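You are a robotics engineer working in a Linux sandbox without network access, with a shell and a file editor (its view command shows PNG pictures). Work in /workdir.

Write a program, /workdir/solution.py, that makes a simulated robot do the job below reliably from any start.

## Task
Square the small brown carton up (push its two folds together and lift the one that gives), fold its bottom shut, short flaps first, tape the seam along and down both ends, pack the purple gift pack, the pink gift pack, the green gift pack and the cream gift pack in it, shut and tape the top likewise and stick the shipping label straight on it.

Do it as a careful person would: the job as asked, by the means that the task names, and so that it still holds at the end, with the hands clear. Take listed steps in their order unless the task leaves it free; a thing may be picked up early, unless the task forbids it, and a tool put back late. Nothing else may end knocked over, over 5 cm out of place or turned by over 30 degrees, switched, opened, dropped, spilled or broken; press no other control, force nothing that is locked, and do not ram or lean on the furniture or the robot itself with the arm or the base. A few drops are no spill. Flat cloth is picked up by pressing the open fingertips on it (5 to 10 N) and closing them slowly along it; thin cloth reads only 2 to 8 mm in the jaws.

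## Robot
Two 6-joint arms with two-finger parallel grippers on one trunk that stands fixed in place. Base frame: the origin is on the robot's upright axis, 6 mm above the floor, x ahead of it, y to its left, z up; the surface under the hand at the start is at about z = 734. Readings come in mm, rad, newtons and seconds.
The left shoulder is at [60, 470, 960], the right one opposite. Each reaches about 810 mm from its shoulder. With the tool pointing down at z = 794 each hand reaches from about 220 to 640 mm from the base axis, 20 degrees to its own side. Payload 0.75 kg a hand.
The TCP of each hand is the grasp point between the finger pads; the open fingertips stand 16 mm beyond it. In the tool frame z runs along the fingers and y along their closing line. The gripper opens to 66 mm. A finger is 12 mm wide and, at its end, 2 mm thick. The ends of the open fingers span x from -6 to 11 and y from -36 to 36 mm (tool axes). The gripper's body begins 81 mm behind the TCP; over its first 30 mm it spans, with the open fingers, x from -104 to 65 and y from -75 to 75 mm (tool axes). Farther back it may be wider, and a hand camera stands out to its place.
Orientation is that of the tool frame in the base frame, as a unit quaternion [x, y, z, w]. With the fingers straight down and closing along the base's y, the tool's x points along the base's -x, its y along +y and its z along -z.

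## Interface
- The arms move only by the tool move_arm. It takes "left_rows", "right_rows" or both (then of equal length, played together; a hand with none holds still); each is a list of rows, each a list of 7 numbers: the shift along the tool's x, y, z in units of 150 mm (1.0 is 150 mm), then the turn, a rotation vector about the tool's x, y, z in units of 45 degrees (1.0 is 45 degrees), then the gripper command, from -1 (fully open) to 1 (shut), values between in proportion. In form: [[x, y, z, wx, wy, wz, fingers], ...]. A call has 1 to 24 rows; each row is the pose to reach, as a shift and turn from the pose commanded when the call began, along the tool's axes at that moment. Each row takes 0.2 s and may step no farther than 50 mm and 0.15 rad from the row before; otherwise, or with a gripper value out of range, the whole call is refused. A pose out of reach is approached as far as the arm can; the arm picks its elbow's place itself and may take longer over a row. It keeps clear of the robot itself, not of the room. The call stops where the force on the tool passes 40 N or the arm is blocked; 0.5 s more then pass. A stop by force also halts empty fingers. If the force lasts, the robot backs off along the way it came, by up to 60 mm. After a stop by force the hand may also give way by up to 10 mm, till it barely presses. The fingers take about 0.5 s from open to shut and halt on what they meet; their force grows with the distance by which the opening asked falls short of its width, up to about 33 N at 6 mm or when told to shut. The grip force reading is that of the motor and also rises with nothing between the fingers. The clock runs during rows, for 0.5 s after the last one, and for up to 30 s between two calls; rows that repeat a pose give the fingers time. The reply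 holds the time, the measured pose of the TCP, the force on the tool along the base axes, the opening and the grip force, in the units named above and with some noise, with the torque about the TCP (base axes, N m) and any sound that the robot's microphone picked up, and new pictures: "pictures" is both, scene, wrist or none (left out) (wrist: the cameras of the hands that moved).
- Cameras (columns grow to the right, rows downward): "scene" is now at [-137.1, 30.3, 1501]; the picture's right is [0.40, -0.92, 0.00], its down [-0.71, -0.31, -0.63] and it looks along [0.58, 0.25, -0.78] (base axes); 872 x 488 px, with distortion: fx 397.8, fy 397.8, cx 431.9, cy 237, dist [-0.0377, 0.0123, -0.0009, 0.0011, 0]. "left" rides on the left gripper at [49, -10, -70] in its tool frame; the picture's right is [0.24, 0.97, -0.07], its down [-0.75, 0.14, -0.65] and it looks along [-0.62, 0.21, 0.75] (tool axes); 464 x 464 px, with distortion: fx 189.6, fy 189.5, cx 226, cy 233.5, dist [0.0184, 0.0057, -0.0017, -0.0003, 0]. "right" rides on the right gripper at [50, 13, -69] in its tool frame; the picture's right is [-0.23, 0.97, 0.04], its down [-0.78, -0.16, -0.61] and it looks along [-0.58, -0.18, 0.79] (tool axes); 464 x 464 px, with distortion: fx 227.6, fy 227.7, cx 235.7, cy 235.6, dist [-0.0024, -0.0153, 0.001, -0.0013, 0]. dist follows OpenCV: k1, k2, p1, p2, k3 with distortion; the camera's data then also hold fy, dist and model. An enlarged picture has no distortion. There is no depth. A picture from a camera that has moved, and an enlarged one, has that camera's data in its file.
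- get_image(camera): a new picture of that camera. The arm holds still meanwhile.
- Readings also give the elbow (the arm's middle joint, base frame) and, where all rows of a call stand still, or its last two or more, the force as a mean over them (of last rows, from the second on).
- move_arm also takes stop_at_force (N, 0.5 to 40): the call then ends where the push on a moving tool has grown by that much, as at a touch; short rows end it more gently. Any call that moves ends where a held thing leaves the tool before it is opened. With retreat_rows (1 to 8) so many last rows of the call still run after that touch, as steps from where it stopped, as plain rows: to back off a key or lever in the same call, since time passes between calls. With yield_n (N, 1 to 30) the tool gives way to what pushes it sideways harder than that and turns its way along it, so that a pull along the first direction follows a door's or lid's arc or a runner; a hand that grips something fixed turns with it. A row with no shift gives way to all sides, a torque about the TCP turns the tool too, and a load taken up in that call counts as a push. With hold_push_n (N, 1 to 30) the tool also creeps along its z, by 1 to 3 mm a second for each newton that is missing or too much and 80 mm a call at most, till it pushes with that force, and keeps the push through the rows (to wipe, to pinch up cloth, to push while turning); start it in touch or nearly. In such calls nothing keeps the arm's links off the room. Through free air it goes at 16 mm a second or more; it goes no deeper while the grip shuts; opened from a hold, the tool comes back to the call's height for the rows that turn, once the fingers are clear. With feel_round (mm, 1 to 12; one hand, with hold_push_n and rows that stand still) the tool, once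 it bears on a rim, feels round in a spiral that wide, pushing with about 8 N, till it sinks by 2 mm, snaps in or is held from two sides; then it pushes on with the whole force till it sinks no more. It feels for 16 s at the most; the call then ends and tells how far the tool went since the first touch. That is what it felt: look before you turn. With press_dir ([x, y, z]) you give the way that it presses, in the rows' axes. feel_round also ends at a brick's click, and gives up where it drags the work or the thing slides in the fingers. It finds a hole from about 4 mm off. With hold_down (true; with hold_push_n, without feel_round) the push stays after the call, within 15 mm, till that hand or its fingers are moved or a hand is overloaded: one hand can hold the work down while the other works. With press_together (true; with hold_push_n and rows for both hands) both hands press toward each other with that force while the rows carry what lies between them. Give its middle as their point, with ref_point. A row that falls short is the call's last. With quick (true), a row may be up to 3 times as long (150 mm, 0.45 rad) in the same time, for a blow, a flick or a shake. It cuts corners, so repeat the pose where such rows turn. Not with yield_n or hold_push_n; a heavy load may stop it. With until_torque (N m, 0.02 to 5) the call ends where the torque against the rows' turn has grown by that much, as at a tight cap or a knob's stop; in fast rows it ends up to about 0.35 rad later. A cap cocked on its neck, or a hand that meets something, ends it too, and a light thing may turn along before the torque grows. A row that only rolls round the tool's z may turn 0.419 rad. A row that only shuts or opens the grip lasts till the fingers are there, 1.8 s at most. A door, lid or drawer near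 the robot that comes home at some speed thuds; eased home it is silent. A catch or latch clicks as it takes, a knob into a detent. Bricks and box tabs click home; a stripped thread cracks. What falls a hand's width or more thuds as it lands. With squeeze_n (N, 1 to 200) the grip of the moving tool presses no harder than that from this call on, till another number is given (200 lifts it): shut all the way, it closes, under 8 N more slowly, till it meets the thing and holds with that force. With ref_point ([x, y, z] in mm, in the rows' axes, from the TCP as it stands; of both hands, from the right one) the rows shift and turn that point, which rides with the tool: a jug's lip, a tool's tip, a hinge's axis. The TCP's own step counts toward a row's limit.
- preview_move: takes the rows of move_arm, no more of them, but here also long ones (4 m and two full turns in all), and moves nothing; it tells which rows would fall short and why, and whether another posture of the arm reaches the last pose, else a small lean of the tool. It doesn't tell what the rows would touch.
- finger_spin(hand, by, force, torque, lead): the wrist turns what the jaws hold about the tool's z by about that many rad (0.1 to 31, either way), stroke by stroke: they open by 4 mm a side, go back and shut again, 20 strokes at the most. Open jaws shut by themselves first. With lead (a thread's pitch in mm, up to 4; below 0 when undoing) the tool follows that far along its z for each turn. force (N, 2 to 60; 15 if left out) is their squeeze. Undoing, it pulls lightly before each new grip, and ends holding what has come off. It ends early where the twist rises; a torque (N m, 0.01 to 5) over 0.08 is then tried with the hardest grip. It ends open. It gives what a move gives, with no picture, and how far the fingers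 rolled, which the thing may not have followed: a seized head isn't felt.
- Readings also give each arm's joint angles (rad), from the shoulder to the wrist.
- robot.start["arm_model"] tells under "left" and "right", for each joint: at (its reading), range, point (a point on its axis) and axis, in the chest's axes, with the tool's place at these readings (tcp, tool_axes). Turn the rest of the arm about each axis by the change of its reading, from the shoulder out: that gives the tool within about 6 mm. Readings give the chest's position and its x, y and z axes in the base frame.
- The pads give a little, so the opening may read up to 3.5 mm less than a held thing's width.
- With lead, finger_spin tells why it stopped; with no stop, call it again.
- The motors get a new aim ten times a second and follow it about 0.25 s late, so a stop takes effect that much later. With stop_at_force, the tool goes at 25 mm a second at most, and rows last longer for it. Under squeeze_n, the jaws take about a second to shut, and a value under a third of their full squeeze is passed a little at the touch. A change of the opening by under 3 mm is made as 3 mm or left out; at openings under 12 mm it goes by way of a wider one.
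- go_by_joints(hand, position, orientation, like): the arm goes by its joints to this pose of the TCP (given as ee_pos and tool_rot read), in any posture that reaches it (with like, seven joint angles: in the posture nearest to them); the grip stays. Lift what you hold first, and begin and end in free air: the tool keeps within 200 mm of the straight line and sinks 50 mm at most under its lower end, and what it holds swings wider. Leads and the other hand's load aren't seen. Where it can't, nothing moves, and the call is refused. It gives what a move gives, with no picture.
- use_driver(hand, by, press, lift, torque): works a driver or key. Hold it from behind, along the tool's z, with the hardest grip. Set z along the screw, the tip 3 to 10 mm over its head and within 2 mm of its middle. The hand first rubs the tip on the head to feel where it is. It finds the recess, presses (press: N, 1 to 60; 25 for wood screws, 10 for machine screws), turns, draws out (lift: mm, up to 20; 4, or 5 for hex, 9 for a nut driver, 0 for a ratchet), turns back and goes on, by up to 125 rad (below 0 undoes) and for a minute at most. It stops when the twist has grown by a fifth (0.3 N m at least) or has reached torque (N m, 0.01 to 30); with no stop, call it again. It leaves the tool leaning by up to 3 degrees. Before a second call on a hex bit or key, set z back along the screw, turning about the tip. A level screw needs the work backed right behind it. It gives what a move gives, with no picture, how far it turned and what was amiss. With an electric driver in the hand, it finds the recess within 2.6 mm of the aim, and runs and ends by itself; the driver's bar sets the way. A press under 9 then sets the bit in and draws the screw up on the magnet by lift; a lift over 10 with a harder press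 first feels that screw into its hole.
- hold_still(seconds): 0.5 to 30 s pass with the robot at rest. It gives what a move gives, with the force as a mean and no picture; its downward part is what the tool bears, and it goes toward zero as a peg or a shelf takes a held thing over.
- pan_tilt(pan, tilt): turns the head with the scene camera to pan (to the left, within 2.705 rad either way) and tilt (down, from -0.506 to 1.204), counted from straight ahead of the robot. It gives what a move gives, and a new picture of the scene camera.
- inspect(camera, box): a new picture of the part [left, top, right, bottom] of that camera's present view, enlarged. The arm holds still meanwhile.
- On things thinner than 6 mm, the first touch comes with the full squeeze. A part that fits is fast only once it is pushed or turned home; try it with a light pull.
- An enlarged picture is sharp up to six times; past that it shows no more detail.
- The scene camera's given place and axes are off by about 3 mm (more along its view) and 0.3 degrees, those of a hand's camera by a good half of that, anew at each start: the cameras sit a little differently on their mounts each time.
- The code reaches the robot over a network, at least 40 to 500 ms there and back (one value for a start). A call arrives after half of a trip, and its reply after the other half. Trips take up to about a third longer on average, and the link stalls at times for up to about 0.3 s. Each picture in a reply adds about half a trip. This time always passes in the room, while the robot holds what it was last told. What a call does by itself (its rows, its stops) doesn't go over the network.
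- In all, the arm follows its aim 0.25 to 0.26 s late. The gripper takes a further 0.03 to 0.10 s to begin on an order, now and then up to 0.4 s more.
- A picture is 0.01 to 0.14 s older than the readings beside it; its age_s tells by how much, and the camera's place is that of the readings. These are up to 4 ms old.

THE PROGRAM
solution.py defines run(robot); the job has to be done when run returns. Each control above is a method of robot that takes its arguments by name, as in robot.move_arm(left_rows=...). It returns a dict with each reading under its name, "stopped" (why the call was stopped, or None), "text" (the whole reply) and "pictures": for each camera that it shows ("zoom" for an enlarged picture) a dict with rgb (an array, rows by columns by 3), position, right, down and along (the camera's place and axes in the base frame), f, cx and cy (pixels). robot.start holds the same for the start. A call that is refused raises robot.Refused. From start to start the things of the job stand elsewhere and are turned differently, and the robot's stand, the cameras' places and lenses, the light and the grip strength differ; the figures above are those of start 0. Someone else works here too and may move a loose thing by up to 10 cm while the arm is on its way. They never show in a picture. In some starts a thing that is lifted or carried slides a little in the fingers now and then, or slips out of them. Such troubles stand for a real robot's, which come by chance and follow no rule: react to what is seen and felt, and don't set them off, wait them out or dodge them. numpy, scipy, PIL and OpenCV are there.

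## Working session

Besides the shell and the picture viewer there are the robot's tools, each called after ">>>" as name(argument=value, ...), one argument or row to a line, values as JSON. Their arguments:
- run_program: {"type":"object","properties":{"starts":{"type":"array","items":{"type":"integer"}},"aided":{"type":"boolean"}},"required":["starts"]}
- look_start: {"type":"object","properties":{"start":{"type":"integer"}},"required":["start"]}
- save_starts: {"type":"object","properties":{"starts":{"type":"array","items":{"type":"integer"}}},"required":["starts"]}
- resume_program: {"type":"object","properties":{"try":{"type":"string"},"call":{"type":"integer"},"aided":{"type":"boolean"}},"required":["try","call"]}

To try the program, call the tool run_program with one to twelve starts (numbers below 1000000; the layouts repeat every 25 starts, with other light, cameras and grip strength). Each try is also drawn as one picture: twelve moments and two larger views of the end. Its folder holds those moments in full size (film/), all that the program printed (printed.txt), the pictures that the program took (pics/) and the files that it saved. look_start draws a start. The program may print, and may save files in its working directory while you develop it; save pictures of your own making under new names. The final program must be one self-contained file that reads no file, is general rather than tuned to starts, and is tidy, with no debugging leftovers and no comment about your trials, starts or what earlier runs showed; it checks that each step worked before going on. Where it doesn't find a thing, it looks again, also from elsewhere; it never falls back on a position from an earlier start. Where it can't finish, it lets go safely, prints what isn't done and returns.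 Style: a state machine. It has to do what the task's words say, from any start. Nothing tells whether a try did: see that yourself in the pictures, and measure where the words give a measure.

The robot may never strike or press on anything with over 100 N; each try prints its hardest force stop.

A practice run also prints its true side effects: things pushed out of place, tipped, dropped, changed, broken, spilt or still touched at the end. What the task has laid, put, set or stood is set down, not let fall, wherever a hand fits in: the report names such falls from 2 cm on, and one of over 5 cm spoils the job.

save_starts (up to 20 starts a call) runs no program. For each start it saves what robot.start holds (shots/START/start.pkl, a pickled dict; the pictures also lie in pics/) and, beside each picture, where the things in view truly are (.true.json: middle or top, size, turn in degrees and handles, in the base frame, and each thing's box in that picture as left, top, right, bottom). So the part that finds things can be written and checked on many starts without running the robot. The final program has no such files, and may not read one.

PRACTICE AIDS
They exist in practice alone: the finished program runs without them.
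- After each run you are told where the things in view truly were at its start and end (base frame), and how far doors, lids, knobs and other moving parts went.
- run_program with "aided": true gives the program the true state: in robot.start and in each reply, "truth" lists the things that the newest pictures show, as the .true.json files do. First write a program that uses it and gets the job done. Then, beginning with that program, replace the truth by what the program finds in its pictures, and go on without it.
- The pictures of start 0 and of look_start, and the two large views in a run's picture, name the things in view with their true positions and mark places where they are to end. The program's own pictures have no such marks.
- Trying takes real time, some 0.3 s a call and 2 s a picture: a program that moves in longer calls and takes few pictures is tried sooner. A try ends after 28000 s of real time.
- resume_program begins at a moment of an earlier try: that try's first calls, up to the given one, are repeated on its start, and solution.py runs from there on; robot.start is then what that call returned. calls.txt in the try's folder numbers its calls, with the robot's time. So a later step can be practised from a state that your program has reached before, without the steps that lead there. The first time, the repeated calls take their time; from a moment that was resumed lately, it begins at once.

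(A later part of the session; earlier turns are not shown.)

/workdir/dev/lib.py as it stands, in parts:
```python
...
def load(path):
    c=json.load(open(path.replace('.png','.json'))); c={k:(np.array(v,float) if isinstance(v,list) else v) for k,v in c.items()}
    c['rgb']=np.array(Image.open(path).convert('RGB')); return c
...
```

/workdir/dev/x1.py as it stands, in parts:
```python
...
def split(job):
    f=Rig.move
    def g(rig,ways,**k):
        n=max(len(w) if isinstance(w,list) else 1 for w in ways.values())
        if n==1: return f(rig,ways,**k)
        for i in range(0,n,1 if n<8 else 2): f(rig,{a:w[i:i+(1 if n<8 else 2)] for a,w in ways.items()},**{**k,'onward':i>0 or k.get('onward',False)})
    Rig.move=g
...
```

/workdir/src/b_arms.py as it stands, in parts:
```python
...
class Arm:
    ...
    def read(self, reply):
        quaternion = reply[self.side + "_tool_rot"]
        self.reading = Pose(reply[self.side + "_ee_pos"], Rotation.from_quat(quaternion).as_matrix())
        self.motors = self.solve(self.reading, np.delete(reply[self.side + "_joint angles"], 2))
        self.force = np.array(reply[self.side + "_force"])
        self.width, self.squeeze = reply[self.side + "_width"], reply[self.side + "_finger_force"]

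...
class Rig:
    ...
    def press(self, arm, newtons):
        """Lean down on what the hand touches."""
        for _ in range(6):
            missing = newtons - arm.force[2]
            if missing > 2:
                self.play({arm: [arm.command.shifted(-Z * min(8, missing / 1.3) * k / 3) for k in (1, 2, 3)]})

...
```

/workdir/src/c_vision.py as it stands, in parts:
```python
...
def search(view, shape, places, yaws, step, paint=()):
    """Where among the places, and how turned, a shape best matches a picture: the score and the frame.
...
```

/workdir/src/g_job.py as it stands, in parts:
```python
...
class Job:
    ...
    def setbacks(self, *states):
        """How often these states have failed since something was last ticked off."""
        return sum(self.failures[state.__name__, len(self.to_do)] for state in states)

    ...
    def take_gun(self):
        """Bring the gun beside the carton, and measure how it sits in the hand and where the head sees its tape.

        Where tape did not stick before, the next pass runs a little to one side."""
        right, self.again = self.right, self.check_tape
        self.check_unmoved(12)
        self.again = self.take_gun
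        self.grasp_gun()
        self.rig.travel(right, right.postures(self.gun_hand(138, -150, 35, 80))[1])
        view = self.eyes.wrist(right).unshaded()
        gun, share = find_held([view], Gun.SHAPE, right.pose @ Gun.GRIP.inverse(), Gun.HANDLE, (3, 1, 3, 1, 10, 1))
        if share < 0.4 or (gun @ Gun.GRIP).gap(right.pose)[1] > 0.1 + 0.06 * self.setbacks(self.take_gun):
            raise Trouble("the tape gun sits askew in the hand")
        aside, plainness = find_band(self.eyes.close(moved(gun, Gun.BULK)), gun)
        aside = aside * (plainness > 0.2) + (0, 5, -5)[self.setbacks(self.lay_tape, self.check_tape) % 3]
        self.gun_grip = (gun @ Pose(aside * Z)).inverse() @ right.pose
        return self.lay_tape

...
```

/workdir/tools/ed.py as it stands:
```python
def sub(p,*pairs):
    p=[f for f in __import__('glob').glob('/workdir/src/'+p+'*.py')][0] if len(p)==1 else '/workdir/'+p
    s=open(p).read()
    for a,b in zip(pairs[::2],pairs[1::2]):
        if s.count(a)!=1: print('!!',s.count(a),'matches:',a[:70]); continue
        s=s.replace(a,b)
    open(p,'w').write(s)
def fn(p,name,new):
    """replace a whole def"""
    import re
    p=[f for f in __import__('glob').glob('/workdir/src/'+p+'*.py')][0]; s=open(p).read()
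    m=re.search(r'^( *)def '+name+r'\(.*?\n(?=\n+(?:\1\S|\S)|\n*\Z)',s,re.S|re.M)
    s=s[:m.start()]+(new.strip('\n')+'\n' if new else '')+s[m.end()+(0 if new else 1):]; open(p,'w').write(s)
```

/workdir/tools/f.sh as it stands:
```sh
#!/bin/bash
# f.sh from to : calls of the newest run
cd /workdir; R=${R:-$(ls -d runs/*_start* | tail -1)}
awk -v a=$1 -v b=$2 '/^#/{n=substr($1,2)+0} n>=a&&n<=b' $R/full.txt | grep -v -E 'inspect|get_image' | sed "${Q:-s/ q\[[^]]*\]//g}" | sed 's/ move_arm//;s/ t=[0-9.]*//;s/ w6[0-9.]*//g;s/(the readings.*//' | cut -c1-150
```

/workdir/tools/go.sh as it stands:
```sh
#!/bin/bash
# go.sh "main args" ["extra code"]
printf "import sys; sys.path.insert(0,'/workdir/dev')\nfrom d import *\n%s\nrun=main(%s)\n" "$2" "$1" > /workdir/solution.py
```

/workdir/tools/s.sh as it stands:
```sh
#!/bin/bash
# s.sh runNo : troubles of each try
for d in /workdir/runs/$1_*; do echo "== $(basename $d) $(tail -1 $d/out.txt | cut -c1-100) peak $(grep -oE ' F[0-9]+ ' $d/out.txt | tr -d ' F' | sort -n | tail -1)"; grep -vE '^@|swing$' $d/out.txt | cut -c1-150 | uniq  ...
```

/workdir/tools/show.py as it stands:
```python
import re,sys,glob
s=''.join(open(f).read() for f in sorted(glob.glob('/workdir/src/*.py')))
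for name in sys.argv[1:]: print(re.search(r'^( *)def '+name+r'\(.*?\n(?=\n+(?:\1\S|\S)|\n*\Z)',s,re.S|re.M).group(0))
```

```bash
cd /workdir && wc -l src/*.py | tail -1; grep -n "unshaded\|hand(8" src/*.py; ls old | tail -8; for d in old/src_13*; do echo $d $(ls $d | wc -l); done; ls -d runs/* | wc -l; find runs -type f | wc -l; find runs -type f | sed 's/_start.*//' | sort | uniq -c | tail -8; du -sh runs shots pics dev tools; ls shots | wc -l; ls shots/0 dev; cat solution.py
```

```text
  2132 total
src/c_vision.py:33:    def unshaded(self):
src/g_job.py:562:        view = self.eyes.wrist(right).unshaded()
src/g_job.py:895:        rig.move({right: hand(8)}, mm=1, onward=True, ease=opening(10))
src/g_job.py:896:        rig.move({right: [hand(8, 3, 30), hand(8, 45, 80)]}, mm=5)
src_121
src_127
src_129
src_131
src_133
src_135
src_136
src_141
old/src_131 7
old/src_133 7
old/src_135 7
old/src_136 7
265
38687
   3620 runs/133
   3836 runs/134
   3642 runs/135
   3612 runs/136
     33 runs/137
     15 runs/138
     10 runs/139
     27 runs/140
9.6G	runs
183M	shots
4.0K	pics
424K	dev
180K	tools
51
dev:
__pycache__
an1.py
an2.py
an3.py
d.py
e1.py
e2.py
h.py
lab.py
lib.py
x.py
x1.py
x2.py

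shots/0:
pics
start.pkl
import sys; sys.path.insert(0,'/workdir/dev')
from d import *

run=main()
```

```bash
cd /workdir && cp src/*.py old/src_141/ && rm -rf runs/141_* runs/0[0-9][0-9]_* runs/10[0-9]_* && du -sh runs && sync
```

```text
6.4G	runs
```

>>> run_program(
  starts=[110,107,108],
)

```text
start 110: the program ran to its end; ended at 1046 s after 517 calls; force stops 0; side effects: none; picture: runs/142_start110/film.png
truly, at the start (base frame, mm): small brown carton middle [459.0, 102.0, 746.0], turned -90.0 degrees; purple gift pack middle [666.0, 204.0, 762.0], turned -91.0 degrees; small brown carton inside top [415.0, 101.0, 833.0], turned -90.0 degrees; pink gift pack middle [570.0, 388.0, 762.0], turned -126.0 degrees; green gift pack middle [426.0, 408.0, 762.0], turned -95.0 degrees; cream gift pack middle [287.0, 374.0, 762.0], turned -97.0 degrees; shipping label middle [648.0, -204.0, 819.0], turned -91.0 degrees; small brown carton back bottom flap middle [367.0, -69.0, 756.0], turned to 0.0 degrees (shut 90.0, open 0.0); small brown carton front bottom flap middle [366.0, 101.0, 746.0], turned to 0.0 degrees (shut 90.0, open 0.0); small brown carton left bottom flap middle [369.0, 136.0, 753.0], turned to 0.0 degrees (shut 90.0, open 0.0); small brown carton back wall middle [461.0, -68.0, 756.0], turned to 178.0 degrees (shut 90.0, open 0.0); small brown carton left wall middle [459.0, 137.0, 753.0], turned to 2.0 degrees (shut 90.0, open 0.0); small brown carton back top flap middle [555.0, -67.0, 756.0], turned to 0.0 degrees (shut 90.0, open 0.0); small brown carton front top flap middle [553.0, 102.0, 746.0], turned to 0.0 degrees (shut 90.0, open 0.0); small brown carton left top flap middle [549.0, 137.0, 753.0],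 turned to 0.0 degrees (shut 90.0, open 0.0); red tape gun middle [430.0, -260.0, 773.0], turned -1.0 degrees
truly, at the end (base frame, mm): small brown carton middle [388.0, -3.0, 797.0], turned -176.0 degrees; purple gift pack middle [318.0, 85.0, 769.0], turned -86.0 degrees; green gift pack middle [311.0, 78.0, 804.0], turned -85.0 degrees; cream gift pack middle [377.0, 83.0, 801.0], turned -86.0 degrees; shipping label middle [381.0, 43.0, 850.0], turned -86.0 degrees; red tape gun middle [436.0, -260.0, 773.0], turned -2.0 degrees; white liner pad middle [475.0, -635.0, 758.0], turned -88.0 degrees; small brown carton back wall middle [374.0, 170.0, 797.0], turned to 90.2 degrees (shut 90.0, open 0.0); small brown carton back top flap middle [377.0, 127.0, 848.0], turned to 89.8 degrees (shut 90.0, open 0.0)
truly, parts that move: small brown carton back bottom flap turns from 90 (shut) to 0 (open) degrees: 0 at the start, 0 to 90 on the way, 90 at the end; small brown carton front bottom flap turns from 90 (shut) to 0 (open) degrees: 0 at the start, -0.7 to 90.4 on the way, 90 at the end; small brown carton left bottom flap turns from 90 (shut) to 0 (open) degrees: 0 at the start, -0.7 to 163.5 on the way, 89.7 at the end; small brown carton back wall turns from 90 (shut) to 0 (open) degrees: 178 at the start, 45.8 to 178 on the way, 90.2 at the end; small brown carton left wall turns from 90 (shut) to 0 (open) degrees: 2 at the start, 2 to 134.2 on the way, 89.8 at the end; small brown carton back top flap turns from 90 (shut) to 0 (open) degrees: 0 at the start, -32.4 to 89.8 on the way, 89.8 at the end; small brown carton front top flap turns from 90 (shut) to 0 (open) degrees: 0 at the start, -31.5 to 90.3 on the way, 90.1 at the end; small brown carton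 left top flap turns from 90 (shut) to 0 (open) degrees: 0 at the start, 0 to 160.4 on the way, 89.8 at the end

start 107: the program ran to its end; ended at 1041 s after 526 calls; force stops 0; side effects: none; picture: runs/142_start107/film.png
truly, at the start (base frame, mm): small brown carton middle [364.0, 169.0, 742.0], turned -86.0 degrees; purple gift pack middle [247.0, 386.0, 759.0], turned -74.0 degrees; small brown carton inside top [319.0, 166.0, 829.0], turned -86.0 degrees; pink gift pack middle [539.0, 482.0, 759.0], turned 85.0 degrees; green gift pack middle [561.0, 296.0, 759.0], turned -101.0 degrees; cream gift pack middle [409.0, 392.0, 759.0], turned -30.0 degrees; shipping label middle [624.0, -118.0, 816.0], turned -86.0 degrees; small brown carton back bottom flap middle [282.0, -6.0, 752.0], turned to 0.0 degrees (shut 90.0, open 0.0); small brown carton back wall middle [375.0, 0.0, 752.0], turned to 178.0 degrees (shut 90.0, open 0.0); small brown carton back top flap middle [469.0, 6.0, 752.0], turned to 0.0 degrees (shut 90.0, open 0.0); small brown carton front bottom flap middle [270.0, 163.0, 742.0], turned to 0.0 degrees (shut 90.0, open 0.0); small brown carton left bottom flap middle [272.0, 198.0, 749.0], turned to 0.0 degrees (shut 90.0, open 0.0); small brown carton left wall middle [361.0, 205.0, 749.0], turned to 2.0 degrees (shut 90.0, open 0.0); small brown carton front top flap middle [457.0, 176.0, 742.0], turned to 0.0 degrees (shut 90.0, open 0.0); small brown carton left top flap middle [451.0, 211.0, 749.0], turned to 0.0 degrees (shut 90.0, open 0.0); red tape gun middle [421.0, -283.0, 769.0], turned 30.0 degrees
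truly, at the end (base frame, mm): small brown carton middle [393.0, -3.0, 793.0], turned -176.0 degrees; purple gift pack middle [324.0, 78.0, 766.0], turned -85.0 degrees; green gift pack middle [315.0, 89.0, 802.0], turned -86.0 degrees; cream gift pack middle [384.0, 82.0, 799.0], turned -86.0 degrees; shipping label middle [387.0, 48.0, 845.0], turned -86.0 degrees; red tape gun middle [427.0, -283.0, 769.0], turned 29.0 degrees; white liner pad middle [516.0, -587.0, 753.0], turned -80.0 degrees; small brown carton back wall middle [381.0, 170.0, 793.0], turned to 89.9 degrees (shut 90.0, open 0.0); small brown carton back top flap middle [384.0, 127.0, 843.0], turned to 90.1 degrees (shut 90.0, open 0.0)
truly, parts that move: small brown carton back bottom flap turns from 90 (shut) to 0 (open) degrees: 0 at the start, -0.1 to 90.3 on the way, 90 at the end; small brown carton back wall turns from 90 (shut) to 0 (open) degrees: 178 at the start, 46.5 to 178 on the way, 89.9 at the end; small brown carton back top flap turns from 90 (shut) to 0 (open) degrees: 0 at the start, -49 to 90.2 on the way, 90.1 at the end; small brown carton front bottom flap turns from 90 (shut) to 0 (open) degrees: 0 at the start, -0.5 to 90.4 on the way, 90 at the end; small brown carton left bottom flap turns from 90 (shut) to 0 (open) degrees: 0 at the start, -0.7 to 163.4 on the way, 89.7 at the end; small brown carton left wall turns from 90 (shut) to 0 (open) degrees: 2 at the start, 2 to 133.5 on the way, 90.1 at the end; small brown carton front top flap turns from 90 (shut) to 0 (open) degrees: 0 at the start, -48.6 to 90.3 on the way, 90.1 at the end; small brown carton left top flap turns from 90 (shut) to 0 (open) degrees: 0 at the start, 0 to 159.5 on the way, 89.9 at the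 end

start 108: the program ran to its end; ended at 1112 s after 557 calls; force stops 0; side effects: none; picture: runs/142_start108/film.png
truly, at the start (base frame, mm): small brown carton middle [396.0, 60.0, 732.0], turned -76.0 degrees; purple gift pack middle [262.0, 321.0, 748.0], turned -103.0 degrees; small brown carton inside top [353.0, 49.0, 819.0], turned -76.0 degrees; pink gift pack middle [352.0, 308.0, 748.0], turned -78.0 degrees; green gift pack middle [598.0, 334.0, 748.0], turned -50.0 degrees; cream gift pack middle [468.0, 358.0, 748.0], turned -102.0 degrees; shipping label middle [670.0, -206.0, 806.0], turned -91.0 degrees; small brown carton front bottom flap middle [305.0, 38.0, 732.0], turned to 0.0 degrees (shut 90.0, open 0.0); small brown carton left bottom flap middle [300.0, 73.0, 739.0], turned to 0.0 degrees (shut 90.0, open 0.0); small brown carton back bottom flap middle [345.0, -127.0, 742.0], turned to 0.0 degrees (shut 90.0, open 0.0); small brown carton left wall middle [388.0, 94.0, 739.0], turned to 2.0 degrees (shut 90.0, open 0.0); small brown carton back wall middle [437.0, -105.0, 742.0], turned to 178.0 degrees (shut 90.0, open 0.0); small brown carton left top flap middle [475.0, 116.0, 739.0], turned to 0.0 degrees (shut 90.0, open 0.0); small brown carton front top flap middle [487.0, 82.0, 732.0], turned to 0.0 degrees (shut 90.0, open 0.0); small brown carton back top flap middle [528.0, -83.0, 742.0], turned to 0.0 degrees (shut 90.0, open 0.0); pink ribbon reel middle [660.0, 396.0, 742.0], turned -86.0 degrees
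truly, at the end (base frame, mm): small brown carton middle [391.0, -1.0, 783.0], turned -175.0 degrees; purple gift pack middle [323.0, 78.0, 755.0], turned -84.0 degrees; pink gift pack middle [385.0, 88.0, 751.0], turned -85.0 degrees; green gift pack middle [309.0, 89.0, 790.0], turned -85.0 degrees; cream gift pack middle [378.0, 84.0, 786.0], turned -85.0 degrees; shipping label middle [382.0, 46.0, 835.0], turned -85.0 degrees; red tape gun middle [499.0, -386.0, 759.0], turned 6.0 degrees; small brown carton back wall middle [375.0, 172.0, 783.0], turned to 90.3 degrees (shut 90.0, open 0.0); small brown carton back top flap middle [379.0, 129.0, 833.0], turned to 90.1 degrees (shut 90.0, open 0.0)
truly, parts that move: small brown carton front bottom flap turns from 90 (shut) to 0 (open) degrees: 0 at the start, 0 to 90.4 on the way, 90 at the end; small brown carton left bottom flap turns from 90 (shut) to 0 (open) degrees: 0 at the start, -0.7 to 161.3 on the way, 89.7 at the end; small brown carton back bottom flap turns from 90 (shut) to 0 (open) degrees: 0 at the start, -0.4 to 90.2 on the way, 90 at the end; small brown carton left wall turns from 90 (shut) to 0 (open) degrees: 2 at the start, 2 to 133.3 on the way, 89.7 at the end; small brown carton back wall turns from 90 (shut) to 0 (open) degrees: 178 at the start, 46.7 to 178 on the way, 90.3 at the end; small brown carton left top flap turns from 90 (shut) to 0 (open) degrees: 0 at the start, 0 to 160.8 on the way, 89.9 at the end; small brown carton front top flap turns from 90 (shut) to 0 (open) degrees: 0 at the start, -48.7 to 90.3 on the way, 90.2 at the end; small brown carton back top flap turns from 90 (shut) to 0 (open) degrees: 0 at the start, -48.6 to 90.2 on the way, 90.1 at the end
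```

```bash
cd /workdir; tools/s.sh 142 | cut -c1-200; grep "take_gun F" runs/142_start*/out.txt | sed 's/.*start\([0-9]*\).out.txt:\(@[0-9]*\).*\(H0.*\)/\1 \2 \3/'; R=runs/142_start110 tools/f.sh 176 208 | cut -c1-140; grep -l "left the tool" runs/1[1-4]*/out.txt | while read f; do echo $f $(grep -h "!!.*left the tool" $f | cut -c1-60); done
```

```text
== 142_start107 @526 END [] peak 30
      1    #290 L806 !! stopped in row 6 (left hand): the held thing left the tool
      1 pack_gift: stopped in row 6 (left hand): the held thing left the tool
== 142_start108 @557 END [] peak 34
      1 take_gun: the tape gun sits askew in the hand
      1 pack_gift: a thing is no longer where it was
      1 take_gun: the tape gun sits askew in the hand
== 142_start110 @517 END [] peak 27
107 @183 H0.82[0,-1,1][0,2,0] #199B2,1.06
107 @427 H0.82[1,-1,0][0,3,0] #442B2,0.87
108 @184 H0.83[1,0,2][0,6,0]
108 @208 H0.83[3,0,2][0,6,-1] #224B5,0.82
108 @436 H0.75[2,0,1][0,6,-1]
108 @460 H0.79[2,0,1][0,8,-1] #475B4,0.60
110 @186 H0.80[0,-1,-1][0,2,0] #201B-2,0.83
110 @416 H0.83[0,-1,1][0,3,0] #432B-1,0.67
#176 L506 l p[401,44,1007] F[1,0,3] w0.0 s26
#177 L507 l p[376,-12,949] F[1,1,5] w0.0 s26
#178 L508 l p[376,-12,942] F[2,0,6] w0.0 s26
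#179 L508 l p[374,-14,940] F[1,0,9] w0.0 s26
#180 L508 l p[375,-16,940] F[2,-1,13] w0.0 s26
#181 L508 l p[375,-17,940] F[2,0,16] w0.0 s26
#182 L508 l p[375,-17,940] F[1,0,17] w0.0 s26
#183 L508 l p[376,-18,940] F[0,1,18] w0.0 s25
#184 L510 r p[321,-194,1015] F[5,4,1] s0
#185 L511 r p[282,-470,1079] F[1,0,-3] s0
#188 L537 r p[281,-472,1079] F[1,1,-3] w50.0 s0
#191 L539 r p[562,-412,1116] F[-1,0,2] w50.0 s0
#192 L539 go_by_joints r p[520,-257,983] F[-1,-1,1] w50.0 s0
#193 L539 r p[386,-276,844] F[-2,-2,0] w50.0 s0
#195 L542 r p[392,-278,773] F[-4,-2,2] w50.0 s0
#196 L543 r p[395,-277,774] F[-3,0,-2] w50.0 s0
#197 L544 r p[395,-276,774] F[-1,1,0] w22.9 s33
#198 L551 r p[389,-319,914] F[0,1,-9] w21.8 s33
#199 L561 r p[453,-222,1154] F[2,0,-8] w21.8 s33
#202 L582 r p[542,-102,1059] F[0,0,-2] w21.8 s33
#203 L582 r p[515,-87,1060] F[4,-2,-6] w22.9 s33
#204 L582 r p[495,-82,1108] F[11,2,-5] w22.9 s33
   !! ['heard: rip, rip']
#205 L582 r p[423,-47,1117] F[7,4,-3] w21.8 s33
   !! ['heard: rip']
#206 L582 r p[348,-14,1103] F[5,5,1] w21.8 s33
   !! ['heard: rip, rip, rip']
#207 L582 r p[341,-10,1102] F[5,5,2] w21.8 s33
#208 L607 l p[428,29,947] F[2,0,2] w0.0 s26
runs/115_start34/out.txt #266 L586 !! stopped in row 1 (right hand): the held thin
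runs/116_start34/out.txt #418 L526 !! stopped in row 11 (right hand): the held thi #447 L600 !! stopped in row 6 (right hand): the held thin
runs/121_start29/out.txt #65 L777 !! heard: thud stopped in row 7 (left hand): the
runs/121_start34/out.txt #347 L732 !! stopped in row 7 (left hand): the held thing
runs/121_start51/out.txt #358 L732 !! stopped in row 5 (left hand): the held thing
runs/133_start65/out.txt #381 L54 !! stopped in row 2 (left hand): the held thing
runs/135_start67/out.txt #397 L788 !! stopped in row 7 (left hand): the held thing
runs/135_start78/out.txt #325 L788 !! stopped in row 7 (left hand): the held thing
runs/142_start107/out.txt #290 L806 !! stopped in row 6 (left hand): the held thing
```

```bash
cd /workdir && python3 - <<'EOF'
import json,glob,numpy as np
for R,a,b in [('116_start34',400,480),('115_start34',245,300),('136_start94',497,514)]:
    print(R)
    for f in sorted(glob.glob(f'runs/{R}/my/*.json')):
        n=int(f.split('/')[-1][:3])
        if a<=n<=b:
            j=json.load(open(f)); print(' ',n,j['state'],np.round(j['arms']['left']['p'],1))
EOF
grep -A1 "^#418 \|^#447 " runs/116_start34/full.txt | cut -c1-250; awk '/^#4[0-9][0-9] / && / l p/' runs/116_start34/full.txt | sed -n '1,12p' | cut -c1-80; sed -n '/^@39/,/^@5[0-9][0-9]/p' runs/116_start34/out.txt | cut -c1-170; sed -n 1,75p src/b_arms.py | grep -n "def read" -A12
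```

```text
116_start34
  406 hold_lid [387.8 -19.8 967.4]
  407 take_gun [387.8 -19.8 967.4]
  409 take_gun [387.8 -19.8 967.4]
  410 take_gun [387.8 -19.8 967.4]
  414 take_gun [387.8 -19.8 967.4]
  423 take_gun [388.1 -19.7 968. ]
  425 take_gun [388.1 -19.7 968. ]
  426 take_gun [388.1 -19.7 968. ]
  430 take_gun [388.1 -19.7 968. ]
  436 take_gun [388.1 -19.8 968. ]
  437 take_gun [388.1 -19.8 968. ]
115_start34
  249 hold_lid [398.2 -17.9 967.6]
  250 take_gun [398.2 -17.9 967.6]
  252 take_gun [398.2 -17.9 967.6]
  253 take_gun [398.2 -17.9 967.6]
  257 take_gun [398.2 -17.9 967.5]
  264 take_gun [398.2 -17.9 967.5]
  271 take_gun [398.2 -18.1 968.1]
  273 take_gun [398.2 -18.1 968.1]
  274 take_gun [398.2 -18.1 968.1]
  278 take_gun [398.2 -18.1 968.1]
  285 take_gun [398.2 -18.1 968.1]
  286 take_gun [398.2 -18.1 968.1]
136_start94
#418 L526 move_arm r p[416,-397,803] F[2,0,0] w0.0 s16 q[-11,32,113,-128,-65,-55]
   !! ['stopped in row 11 (right hand): the held thing left the tool; the commanded pose is now the measured one']
--
#447 L600 move_arm r p[409,-405,887] F[0,0,0] w0.0 s16 q[-15,23,113,-128,-80,-50]
   !! ['stopped in row 6 (right hand): the held thing left the tool; the commanded pose is now the measured one']
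#400 L485 move_arm l p[369,-17,949] F[1,-2,3] w0.0 s16 q[40,37,78,72,66,71]
#401 L486 move_arm l p[369,-18,945] F[2,0,5] w0.0 s16 q[40,38,78,73,66,70]
#402 L486 move_arm l p[370,-19,944] F[2,-1,8] w0.0 s16 q[40,38,79,74,65,69]
#403 L486 move_arm l p[370,-20,944] F[3,-1,11] w0.0 s16 q[40,38,79,75,65,68]
#404 L486 move_arm l p[370,-21,944] F[-2,1,13] w0.0 s16 q[40,38,79,75,65,68]
#405 L486 move_arm l p[370,-21,944] F[2,-1,15] w0.0 s16 q[40,38,79,76,65,67]
33:    def read(self, reply):
34-        quaternion = reply[self.side + "_tool_rot"]
35-        self.reading = Pose(reply[self.side + "_ee_pos"], Rotation.from_quat(quaternion).as_matrix())
36-        self.motors = self.solve(self.reading, np.delete(reply[self.side + "_joint angles"], 2))
37-        self.force = np.array(reply[self.side + "_force"])
38-        self.width, self.squeeze = reply[self.side + "_width"], reply[self.side + "_finger_force"]
39-
40-    @property
41-    def joints(self):
42-        return self.motors + self.zero
43-
44-    @property
45-    def pose(self):
```

```bash
cd /workdir && python3 - <<'EOF'
import re,glob
for f in sorted(glob.glob('runs/1[2-4]*/out.txt')):
    L=open(f).read().split('\n')
    for i,l in enumerate(L):
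        m=re.search(r'take_gun F.*H[0-9.]+(\[.*?\])\[(.*?)\] #\d+B(\S+)',l)
        if m and abs(int(m[2].split(',')[1]))>=5:
            nxt=[x for x in L[i+1:i+12] if re.match(r'(lay_tape|check_tape|put_gun_back|letting go):',x)]
            print(f.split('/')[1],m[1],m[2],m[3],nxt[:1])
EOF
python3 tools/show.py see_one_of find_carton turn_carton slide_carton
```

```text
123_start12 [1,-1,-1] 0,5,0 1,0.60 []
123_start12 [0,0,-1] 0,5,-1 3,0.71 []
123_start15 [0,0,0] 1,5,-1 -2,0.78 []
123_start15 [-1,0,-1] 1,5,-1 -3,0.67 []
130_start44 [-2,-1,-4] 0,-5,0 -2,0.87 []
135_start84 [-1,0,-1] 1,5,-1 0,0.72 []
135_start86 [-1,0,3] 1,-10,1 -15,0.02 ['lay_tape: the tape did not take']
135_start86 [1,0,2] 0,-7,-2 -7,0.01 ['lay_tape: the tape did not take']
136_start94 [-2,0,-5] 1,-5,0 1,0.92 []
136_start94 [-1,0,-6] 1,-5,0 4,0.95 ['letting go: stopped in row 7 (right hand): the arm was blocked (hand on something outside)']
136_start98 [0,0,-1] 0,5,-1 -3,0.80 []
142_start108 [3,0,2] 0,6,-1 5,0.82 []
142_start108 [2,0,1] 0,8,-1 4,0.60 []
    def see_one_of(self, *guesses):
        """Find the carton, which may be in any of these shapes; each comes with the flaps that may stand otherwise."""
        for reach in (24, 120):
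            view = self.eyes.close([solid for guess, _ in guesses for solid in guess.blocks()], reach)
            carton, share = max((find_carton([view], guess, reach, loose) for guess, loose in guesses), key=lambda found: found[1])
            if share > 0.5:
                break
        return self.see_carton(carton)

def find_carton(views, guess, reach, loose):
    """A standing carton within `reach` mm of a guess, and the share of its edges found.

    The flaps numbered in `loose` are looked for anew; the others are about as in the guess."""
    view, frame = views[0], guess.frame
    corners = [guess.corner] if abs(guess.corner - 90) < 5 else np.arange(max(8, guess.corner - 30), guess.corner + 31, 5)
    for step in (8, 4) if reach > 30 else (4,):
        turns = round(reach / step / 1.5)
        found = [(*search(view, replace(guess, frame=Pose(), corner=corner).blocks(), grid(reach, reach, step) + frame.p,
                          frame.yaw + np.arange(-turns, turns + 1) * step / 2.5, step), corner) for corner in corners]
        _, frame, corner = max(found, key=lambda f: f[0])
        reach, corners = 12, [c for c in corners if abs(c - corner) < 9]
    carton = replace(guess, frame=frame, corner=corner)
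    for index in loose:
        carton = find_flap(view, carton, index)

    def build(numbers):
        return Carton(level(*numbers[:4]), numbers[4], tuple(numbers[5:9]), guess.lower, tuple(numbers[9:]))

    numbers, share = fit(views, lambda n: build(n).blocks(), (*frame.p, frame.yaw, corner, *carton.upper, *guess.tape),
                         (10, 10, 0.2, 5, 3, 2, 2, 2, 2, 5, 2)[:9 + len(guess.tape)])
    return build(numbers), share

    def turn_carton(self):
        """Turn the carton so that each hand faces a long flap, and the head sees how the short ones stand."""
        self.rig.park(self.left, self.right)
        if max(self.bench.see_carton(loose=(2, 3, 0, 1)).upper[2:]) < 25:
            carton = self.carry(self.BOTTOM_UP)
            self.again = self.fold_bottom_short_flaps
            if min(carton.upper[:2]) < 82 or abs(carton.corner - 90) > 6:
                raise Trouble("the short flaps do not stay down")
        self.tick("square the carton up")
        return self.fold_bottom_long_flaps

    def slide_carton(self, place):
        """Slide the shut carton to a place of work, unless it is there."""
        carton, there = self.bench.see_carton(), self.station(place)
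        if vec(*carton.frame.gap(there.frame)) @ (1, 150) > 45:
            self.drag(carton.seam, there.seam, (0, 0, 0), 72, self.check_unmoved)
            self.bench.carton = there
            self.rig.park(self.left, self.right)
            if vec(*self.bench.see_carton().frame.gap(there.frame)) @ (1, 100) > 50:
                raise Trouble("the carton did not slide with the hands")
```

```bash
cd /workdir/tools && python3 - <<'EOF'
from ed import *
sub('g','''        Where tape did not stick before, the next pass runs a little to one side."""
        right, self.again = self.right, self.check_tape
''','''        A stop of either arm ends the left hand's push on the lid. Where tape did not stick before, the next pass runs
        a little to one side."""
        right, self.again = self.right, self.check_tape
        if self.left.astray:
            self.rig.press(self.left, 20)
''','0.1 + 0.06 * self.setbacks(self.take_gun)','0.13 + 0.05 * self.setbacks(self.take_gun)')
EOF
cd /workdir; python3 tools/dry2.py 3 2>&1 | tail -3 | cut -c1-100 && tools/go.sh "" && cp -r src old/src_143 && sync; grep -n "onward=True\|\.press(" src/*.py | cut -c1-150
```

```text
3 360 at/[380,90,0]/:17 take_gun/r/swing: gz/tak/:0.59 gz/lay/:0.03 gz/put/:0.6 check_gun_back/r/swi
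src/g_job.py:105:        rig.move({arm: [pose.shifted(-deeper[arm] * Z) for pose in way[2:-1]] for arm, way in ways.items()}, mm=7, onward=True)
src/g_job.py:107:        rig.move({arm: arm.goal.shifted(lag) for arm in rig.arms}, mm=7, onward=True)
src/g_job.py:441:        rig.press(right, 14)
src/g_job.py:467:        rig.press(left, 14)
src/g_job.py:474:        rig.press(left, 14)
src/g_job.py:488:        rig.press(right, 14)
src/g_job.py:508:        rig.press(left, 20)
src/g_job.py:560:            self.rig.press(self.left, 20)
src/g_job.py:581:    def roll(self, *steps, mm=4.0, onward=True):
src/g_job.py:611:        rig.press(left, 20)
src/g_job.py:769:        rig.move({left: hand.shifted(by + (2 - deep) * Z)}, mm=6, onward=True)
src/g_job.py:898:        rig.move({right: hand(8)}, mm=1, onward=True, ease=opening(10))
```

>>> run_program(
  starts=[112,113,114,115,116,117,118,119,120,121,122,123],
)

```text
start 112: the program ran to its end; ended at 1011 s after 506 calls; force stops 0; side effects: none; picture: runs/143_start112/film.png
truly, at the start (base frame, mm): small brown carton middle [443.0, 128.0, 744.0], turned -110.0 degrees; purple gift pack middle [381.0, 360.0, 759.0], turned -88.0 degrees; small brown carton inside top [401.0, 143.0, 831.0], turned -110.0 degrees; pink gift pack middle [571.0, 357.0, 759.0], turned -70.0 degrees; green gift pack middle [278.0, 361.0, 759.0], turned 103.0 degrees; cream gift pack middle [487.0, 364.0, 759.0], turned 106.0 degrees; shipping label middle [587.0, -195.0, 818.0], turned -84.0 degrees; small brown carton back bottom flap middle [296.0, 0.0, 754.0], turned to 0.0 degrees (shut 90.0, open 0.0); small brown carton back wall middle [385.0, -32.0, 754.0], turned to 178.0 degrees (shut 90.0, open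 0.0); small brown carton front bottom flap middle [354.0, 160.0, 744.0], turned to 0.0 degrees (shut 90.0, open 0.0); small brown carton back top flap middle [473.0, -64.0, 754.0], turned to 0.0 degrees (shut 90.0, open 0.0); small brown carton left bottom flap middle [370.0, 192.0, 751.0], turned to 0.0 degrees (shut 90.0, open 0.0); small brown carton left wall middle [455.0, 161.0, 751.0], turned to 2.0 degrees (shut 90.0, open 0.0); small brown carton front top flap middle [531.0, 96.0, 744.0], turned to 0.0 degrees (shut 90.0, open 0.0); small brown carton left top flap middle [539.0, 131.0, 751.0], turned to 0.0 degrees (shut 90.0, open 0.0); red tape gun middle [321.0, -354.0, 772.0], turned 24.0 degrees
truly, at the end (base frame, mm): small brown carton middle [385.0, -4.0, 795.0], turned -176.0 degrees; purple gift pack middle [316.0, 76.0, 766.0], turned -87.0 degrees; green gift pack middle [309.0, 74.0, 799.0], turned 93.0 degrees; cream gift pack middle [373.0, 83.0, 795.0], turned 93.0 degrees; shipping label middle [381.0, 42.0, 848.0], turned -87.0 degrees; red tape gun middle [330.0, -350.0, 772.0], turned 26.0 degrees; white liner pad middle [404.0, -647.0, 757.0], turned -89.0 degrees; small brown carton back wall middle [371.0, 169.0, 795.0], turned to 90.3 degrees (shut 90.0, open 0.0); small brown carton back top flap middle [375.0, 126.0, 846.0], turned to 90.1 degrees (shut 90.0, open 0.0)
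truly, parts that move: small brown carton back bottom flap turns from 90 (shut) to 0 (open) degrees: 0 at the start, 0 to 90.2 on the way, 90 at the end; small brown carton back wall turns from 90 (shut) to 0 (open) degrees: 178 at the start, 46.2 to 178 on the way, 90.3 at the end; small brown carton front bottom flap turns from 90 (shut) to 0 (open) degrees: 0 at the start, -1.4 to 90.4 on the way, 90 at the end; small brown carton back top flap turns from 90 (shut) to 0 (open) degrees: 0 at the start, -48.9 to 90.1 on the way, 90.1 at the end; small brown carton left bottom flap turns from 90 (shut) to 0 (open) degrees: 0 at the start, -1.8 to 163.5 on the way, 89.7 at the end; small brown carton left wall turns from 90 (shut) to 0 (open) degrees: 2 at the start, 2 to 133.8 on the way, 89.7 at the end; small brown carton front top flap turns from 90 (shut) to 0 (open) degrees: 0 at the start, -48.4 to 90.3 on the way, 90.1 at the end; small brown carton left top flap turns from 90 (shut) to 0 (open) degrees: 0 at the start, 0 to 160.2 on the way, 89.9 at the end

start 113: the program ran to its end; ended at 1146 s after 509 calls; force stops 0; side effects: none; picture: runs/143_start113/film.png
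truly, at the start (base frame, mm): small brown carton middle [455.0, 93.0, 747.0], turned -99.0 degrees; purple gift pack middle [348.0, 325.0, 762.0], turned 85.0 degrees; small brown carton inside top [411.0, 99.0, 834.0], turned -99.0 degrees; pink gift pack middle [437.0, 370.0, 762.0], turned 85.0 degrees; green gift pack middle [584.0, 401.0, 762.0], turned 56.0 degrees; cream gift pack middle [263.0, 298.0, 762.0], turned 94.0 degrees; shipping label middle [607.0, -232.0, 821.0], turned -87.0 degrees; small brown carton back bottom flap middle [337.0, -61.0, 757.0], turned to 0.0 degrees (shut 90.0, open 0.0); small brown carton back wall middle [429.0, -75.0, 757.0], turned to 178.0 degrees (shut 90.0, open 0.0); small brown carton front bottom flap middle [362.0, 107.0, 747.0], turned to 0.0 degrees (shut 90.0, open 0.0); small brown carton left bottom flap middle [371.0, 141.0, 754.0], turned to 0.0 degrees (shut 90.0, open 0.0); small brown carton left wall middle [460.0, 127.0, 754.0], turned to 2.0 degrees (shut 90.0, open 0.0); small brown carton back top flap middle [522.0, -90.0, 757.0], turned to 0.0 degrees (shut 90.0, open 0.0); small brown carton front top flap middle [548.0, 78.0, 747.0], turned to 0.0 degrees (shut 90.0, open 0.0); small brown carton left top flap middle [549.0, 114.0, 754.0], turned to 0.0 degrees (shut 90.0, open 0.0); pink ribbon reel middle [675.0, 354.0, 756.0], turned -106.0 degrees
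truly, at the end (base frame, mm): small brown carton middle [392.0, -4.0, 798.0], turned -176.0 degrees; purple gift pack middle [324.0, 77.0, 769.0], turned 93.0 degrees; green gift pack middle [313.0, 82.0, 801.0], turned 95.0 degrees; cream gift pack middle [377.0, 79.0, 798.0], turned 94.0 degrees; shipping label middle [382.0, 47.0, 850.0], turned -87.0 degrees; red tape gun middle [363.0, -354.0, 774.0], turned 19.0 degrees; white liner pad middle [442.0, -668.0, 759.0], turned -86.0 degrees; small brown carton back wall middle [378.0, 169.0, 798.0], turned to 90.7 degrees (shut 90.0, open 0.0); small brown carton back top flap middle [381.0, 126.0, 848.0], turned to 90.1 degrees (shut 90.0, open 0.0)
truly, parts that move: small brown carton back bottom flap turns from 90 (shut) to 0 (open) degrees: 0 at the start, 0 to 90.4 on the way, 90 at the end; small brown carton back wall turns from 90 (shut) to 0 (open) degrees: 178 at the start, 46.8 to 178 on the way, 90.7 at the end; small brown carton front bottom flap turns from 90 (shut) to 0 (open) degrees: 0 at the start, -0.7 to 90.5 on the way, 90 at the end; small brown carton left bottom flap turns from 90 (shut) to 0 (open) degrees: 0 at the start, -1.2 to 163.8 on the way, 90.3 at the end; small brown carton left wall turns from 90 (shut) to 0 (open) degrees: 2 at the start, 2 to 133.2 on the way, 89.3 at the end; small brown carton back top flap turns from 90 (shut) to 0 (open) degrees: 0 at the start, -43.7 to 90.2 on the way, 90.1 at the end; small brown carton front top flap turns from 90 (shut) to 0 (open) degrees: 0 at the start, -44.2 to 90.3 on the way, 90.1 at the end; small brown carton left top flap turns from 90 (shut) to 0 (open) degrees: 0 at the start, 0 to 160.9 on the way, 89.9 at the end

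start 114: the program ran to its end; ended at 1068 s after 524 calls; force stops 0; side effects: none; picture: runs/143_start114/film.png
truly, at the start (base frame, mm): small brown carton middle [406.0, 126.0, 732.0], turned -86.0 degrees; purple gift pack middle [608.0, 158.0, 748.0], turned -85.0 degrees; small brown carton inside top [361.0, 123.0, 819.0], turned -86.0 degrees; pink gift pack middle [447.0, 391.0, 748.0], turned 97.0 degrees; green gift pack middle [364.0, 389.0, 748.0], turned 109.0 degrees; cream gift pack middle [295.0, 332.0, 748.0], turned 96.0 degrees; shipping label middle [665.0, -163.0, 806.0], turned -86.0 degrees; small brown carton back bottom flap middle [323.0, -50.0, 742.0], turned to 0.0 degrees (shut 90.0, open 0.0); small brown carton back wall middle [417.0, -44.0, 742.0], turned to 178.0 degrees (shut 90.0, open 0.0); small brown carton front bottom flap middle [312.0, 120.0, 732.0], turned to 0.0 degrees (shut 90.0, open 0.0); small brown carton left bottom flap middle [314.0, 155.0, 739.0], turned to 0.0 degrees (shut 90.0, open 0.0); small brown carton left wall middle [403.0, 161.0, 739.0], turned to 2.0 degrees (shut 90.0, open 0.0); small brown carton back top flap middle [510.0, -38.0, 742.0], turned to 0.0 degrees (shut 90.0, open 0.0); small brown carton left top flap middle [493.0, 167.0, 739.0], turned to 0.0 degrees (shut 90.0, open 0.0); small brown carton front top flap middle [499.0, 132.0, 732.0], turned to 0.0 degrees (shut 90.0, open 0.0); pink ribbon reel middle [639.0, 422.0, 742.0], turned -38.0 degrees
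truly, at the end (base frame, mm): small brown carton middle [397.0, 0.0, 783.0], turned -175.0 degrees; purple gift pack middle [327.0, 79.0, 756.0], turned -88.0 degrees; small brown carton inside top [389.0, 86.0, 738.0], turned -175.0 degrees; pink gift pack middle [392.0, 84.0, 752.0], turned 95.0 degrees; green gift pack middle [319.0, 77.0, 791.0], turned 96.0 degrees; cream gift pack middle [384.0, 83.0, 788.0], turned 94.0 degrees; shipping label middle [386.0, 48.0, 836.0], turned -86.0 degrees; red tape gun middle [467.0, -328.0, 760.0], turned 31.0 degrees; small brown carton back wall middle [378.0, 173.0, 783.0], turned to 91.1 degrees (shut 90.0, open 0.0); small brown carton back top flap middle [382.0, 129.0, 834.0], turned to 89.8 degrees (shut 90.0, open 0.0)
truly, parts that move: small brown carton back bottom flap turns from 90 (shut) to 0 (open) degrees: 0 at the start, 0 to 90.3 on the way, 90 at the end; small brown carton back wall turns from 90 (shut) to 0 (open) degrees: 178 at the start, 46.3 to 178 on the way, 91.1 at the end; small brown carton front bottom flap turns from 90 (shut) to 0 (open) degrees: 0 at the start, 0 to 90.3 on the way, 90 at the end; small brown carton left bottom flap turns from 90 (shut) to 0 (open) degrees: 0 at the start, -1.6 to 161.3 on the way, 89.7 at the end; small brown carton left wall turns from 90 (shut) to 0 (open) degrees: 2 at the start, 2 to 133.7 on the way, 88.9 at the end; small brown carton back top flap turns from 90 (shut) to 0 (open) degrees: 0 at the start, -48.5 to 89.9 on the way, 89.8 at the end; small brown carton left top flap turns from 90 (shut) to 0 (open) degrees: 0 at the start, 0 to 161.5 on the way, 89.9 at the end; small brown carton front top flap turns from 90 (shut) to 0 (open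) degrees: 0 at the start, -48.7 to 90.3 on the way, 90.1 at the end

start 115: the program ran to its end; ended at 1145 s after 531 calls; force stops 0; side effects: none; picture: runs/143_start115/film.png
truly, at the start (base frame, mm): small brown carton middle [358.0, 121.0, 746.0], turned -74.0 degrees; purple gift pack middle [467.0, 348.0, 762.0], turned -88.0 degrees; small brown carton inside top [315.0, 109.0, 833.0], turned -74.0 degrees; pink gift pack middle [383.0, 344.0, 762.0], turned -101.0 degrees; green gift pack middle [614.0, 408.0, 762.0], turned 155.0 degrees; cream gift pack middle [294.0, 364.0, 762.0], turned -88.0 degrees; shipping label middle [693.0, -161.0, 820.0], turned -90.0 degrees; small brown carton back wall middle [405.0, -42.0, 756.0], turned to 178.0 degrees (shut 90.0, open 0.0); small brown carton back bottom flap middle [315.0, -68.0, 756.0], turned to 0.0 degrees (shut 90.0, open 0.0); small brown carton back top flap middle [495.0, -16.0, 756.0], turned to 0.0 degrees (shut 90.0, open 0.0); small brown carton front bottom flap middle [268.0, 95.0, 746.0], turned to 0.0 degrees (shut 90.0, open 0.0); small brown carton left wall middle [349.0, 155.0, 753.0], turned to 2.0 degrees (shut 90.0, open 0.0); small brown carton left bottom flap middle [262.0, 130.0, 753.0], turned to 0.0 degrees (shut 90.0, open 0.0); small brown carton front top flap middle [449.0, 147.0, 746.0], turned to 0.0 degrees (shut 90.0, open 0.0); small brown carton left top flap middle [435.0, 180.0, 753.0], turned to 0.0 degrees (shut 90.0, open 0.0); red tape gun middle [467.0, -271.0, 774.0], turned 56.0 degrees
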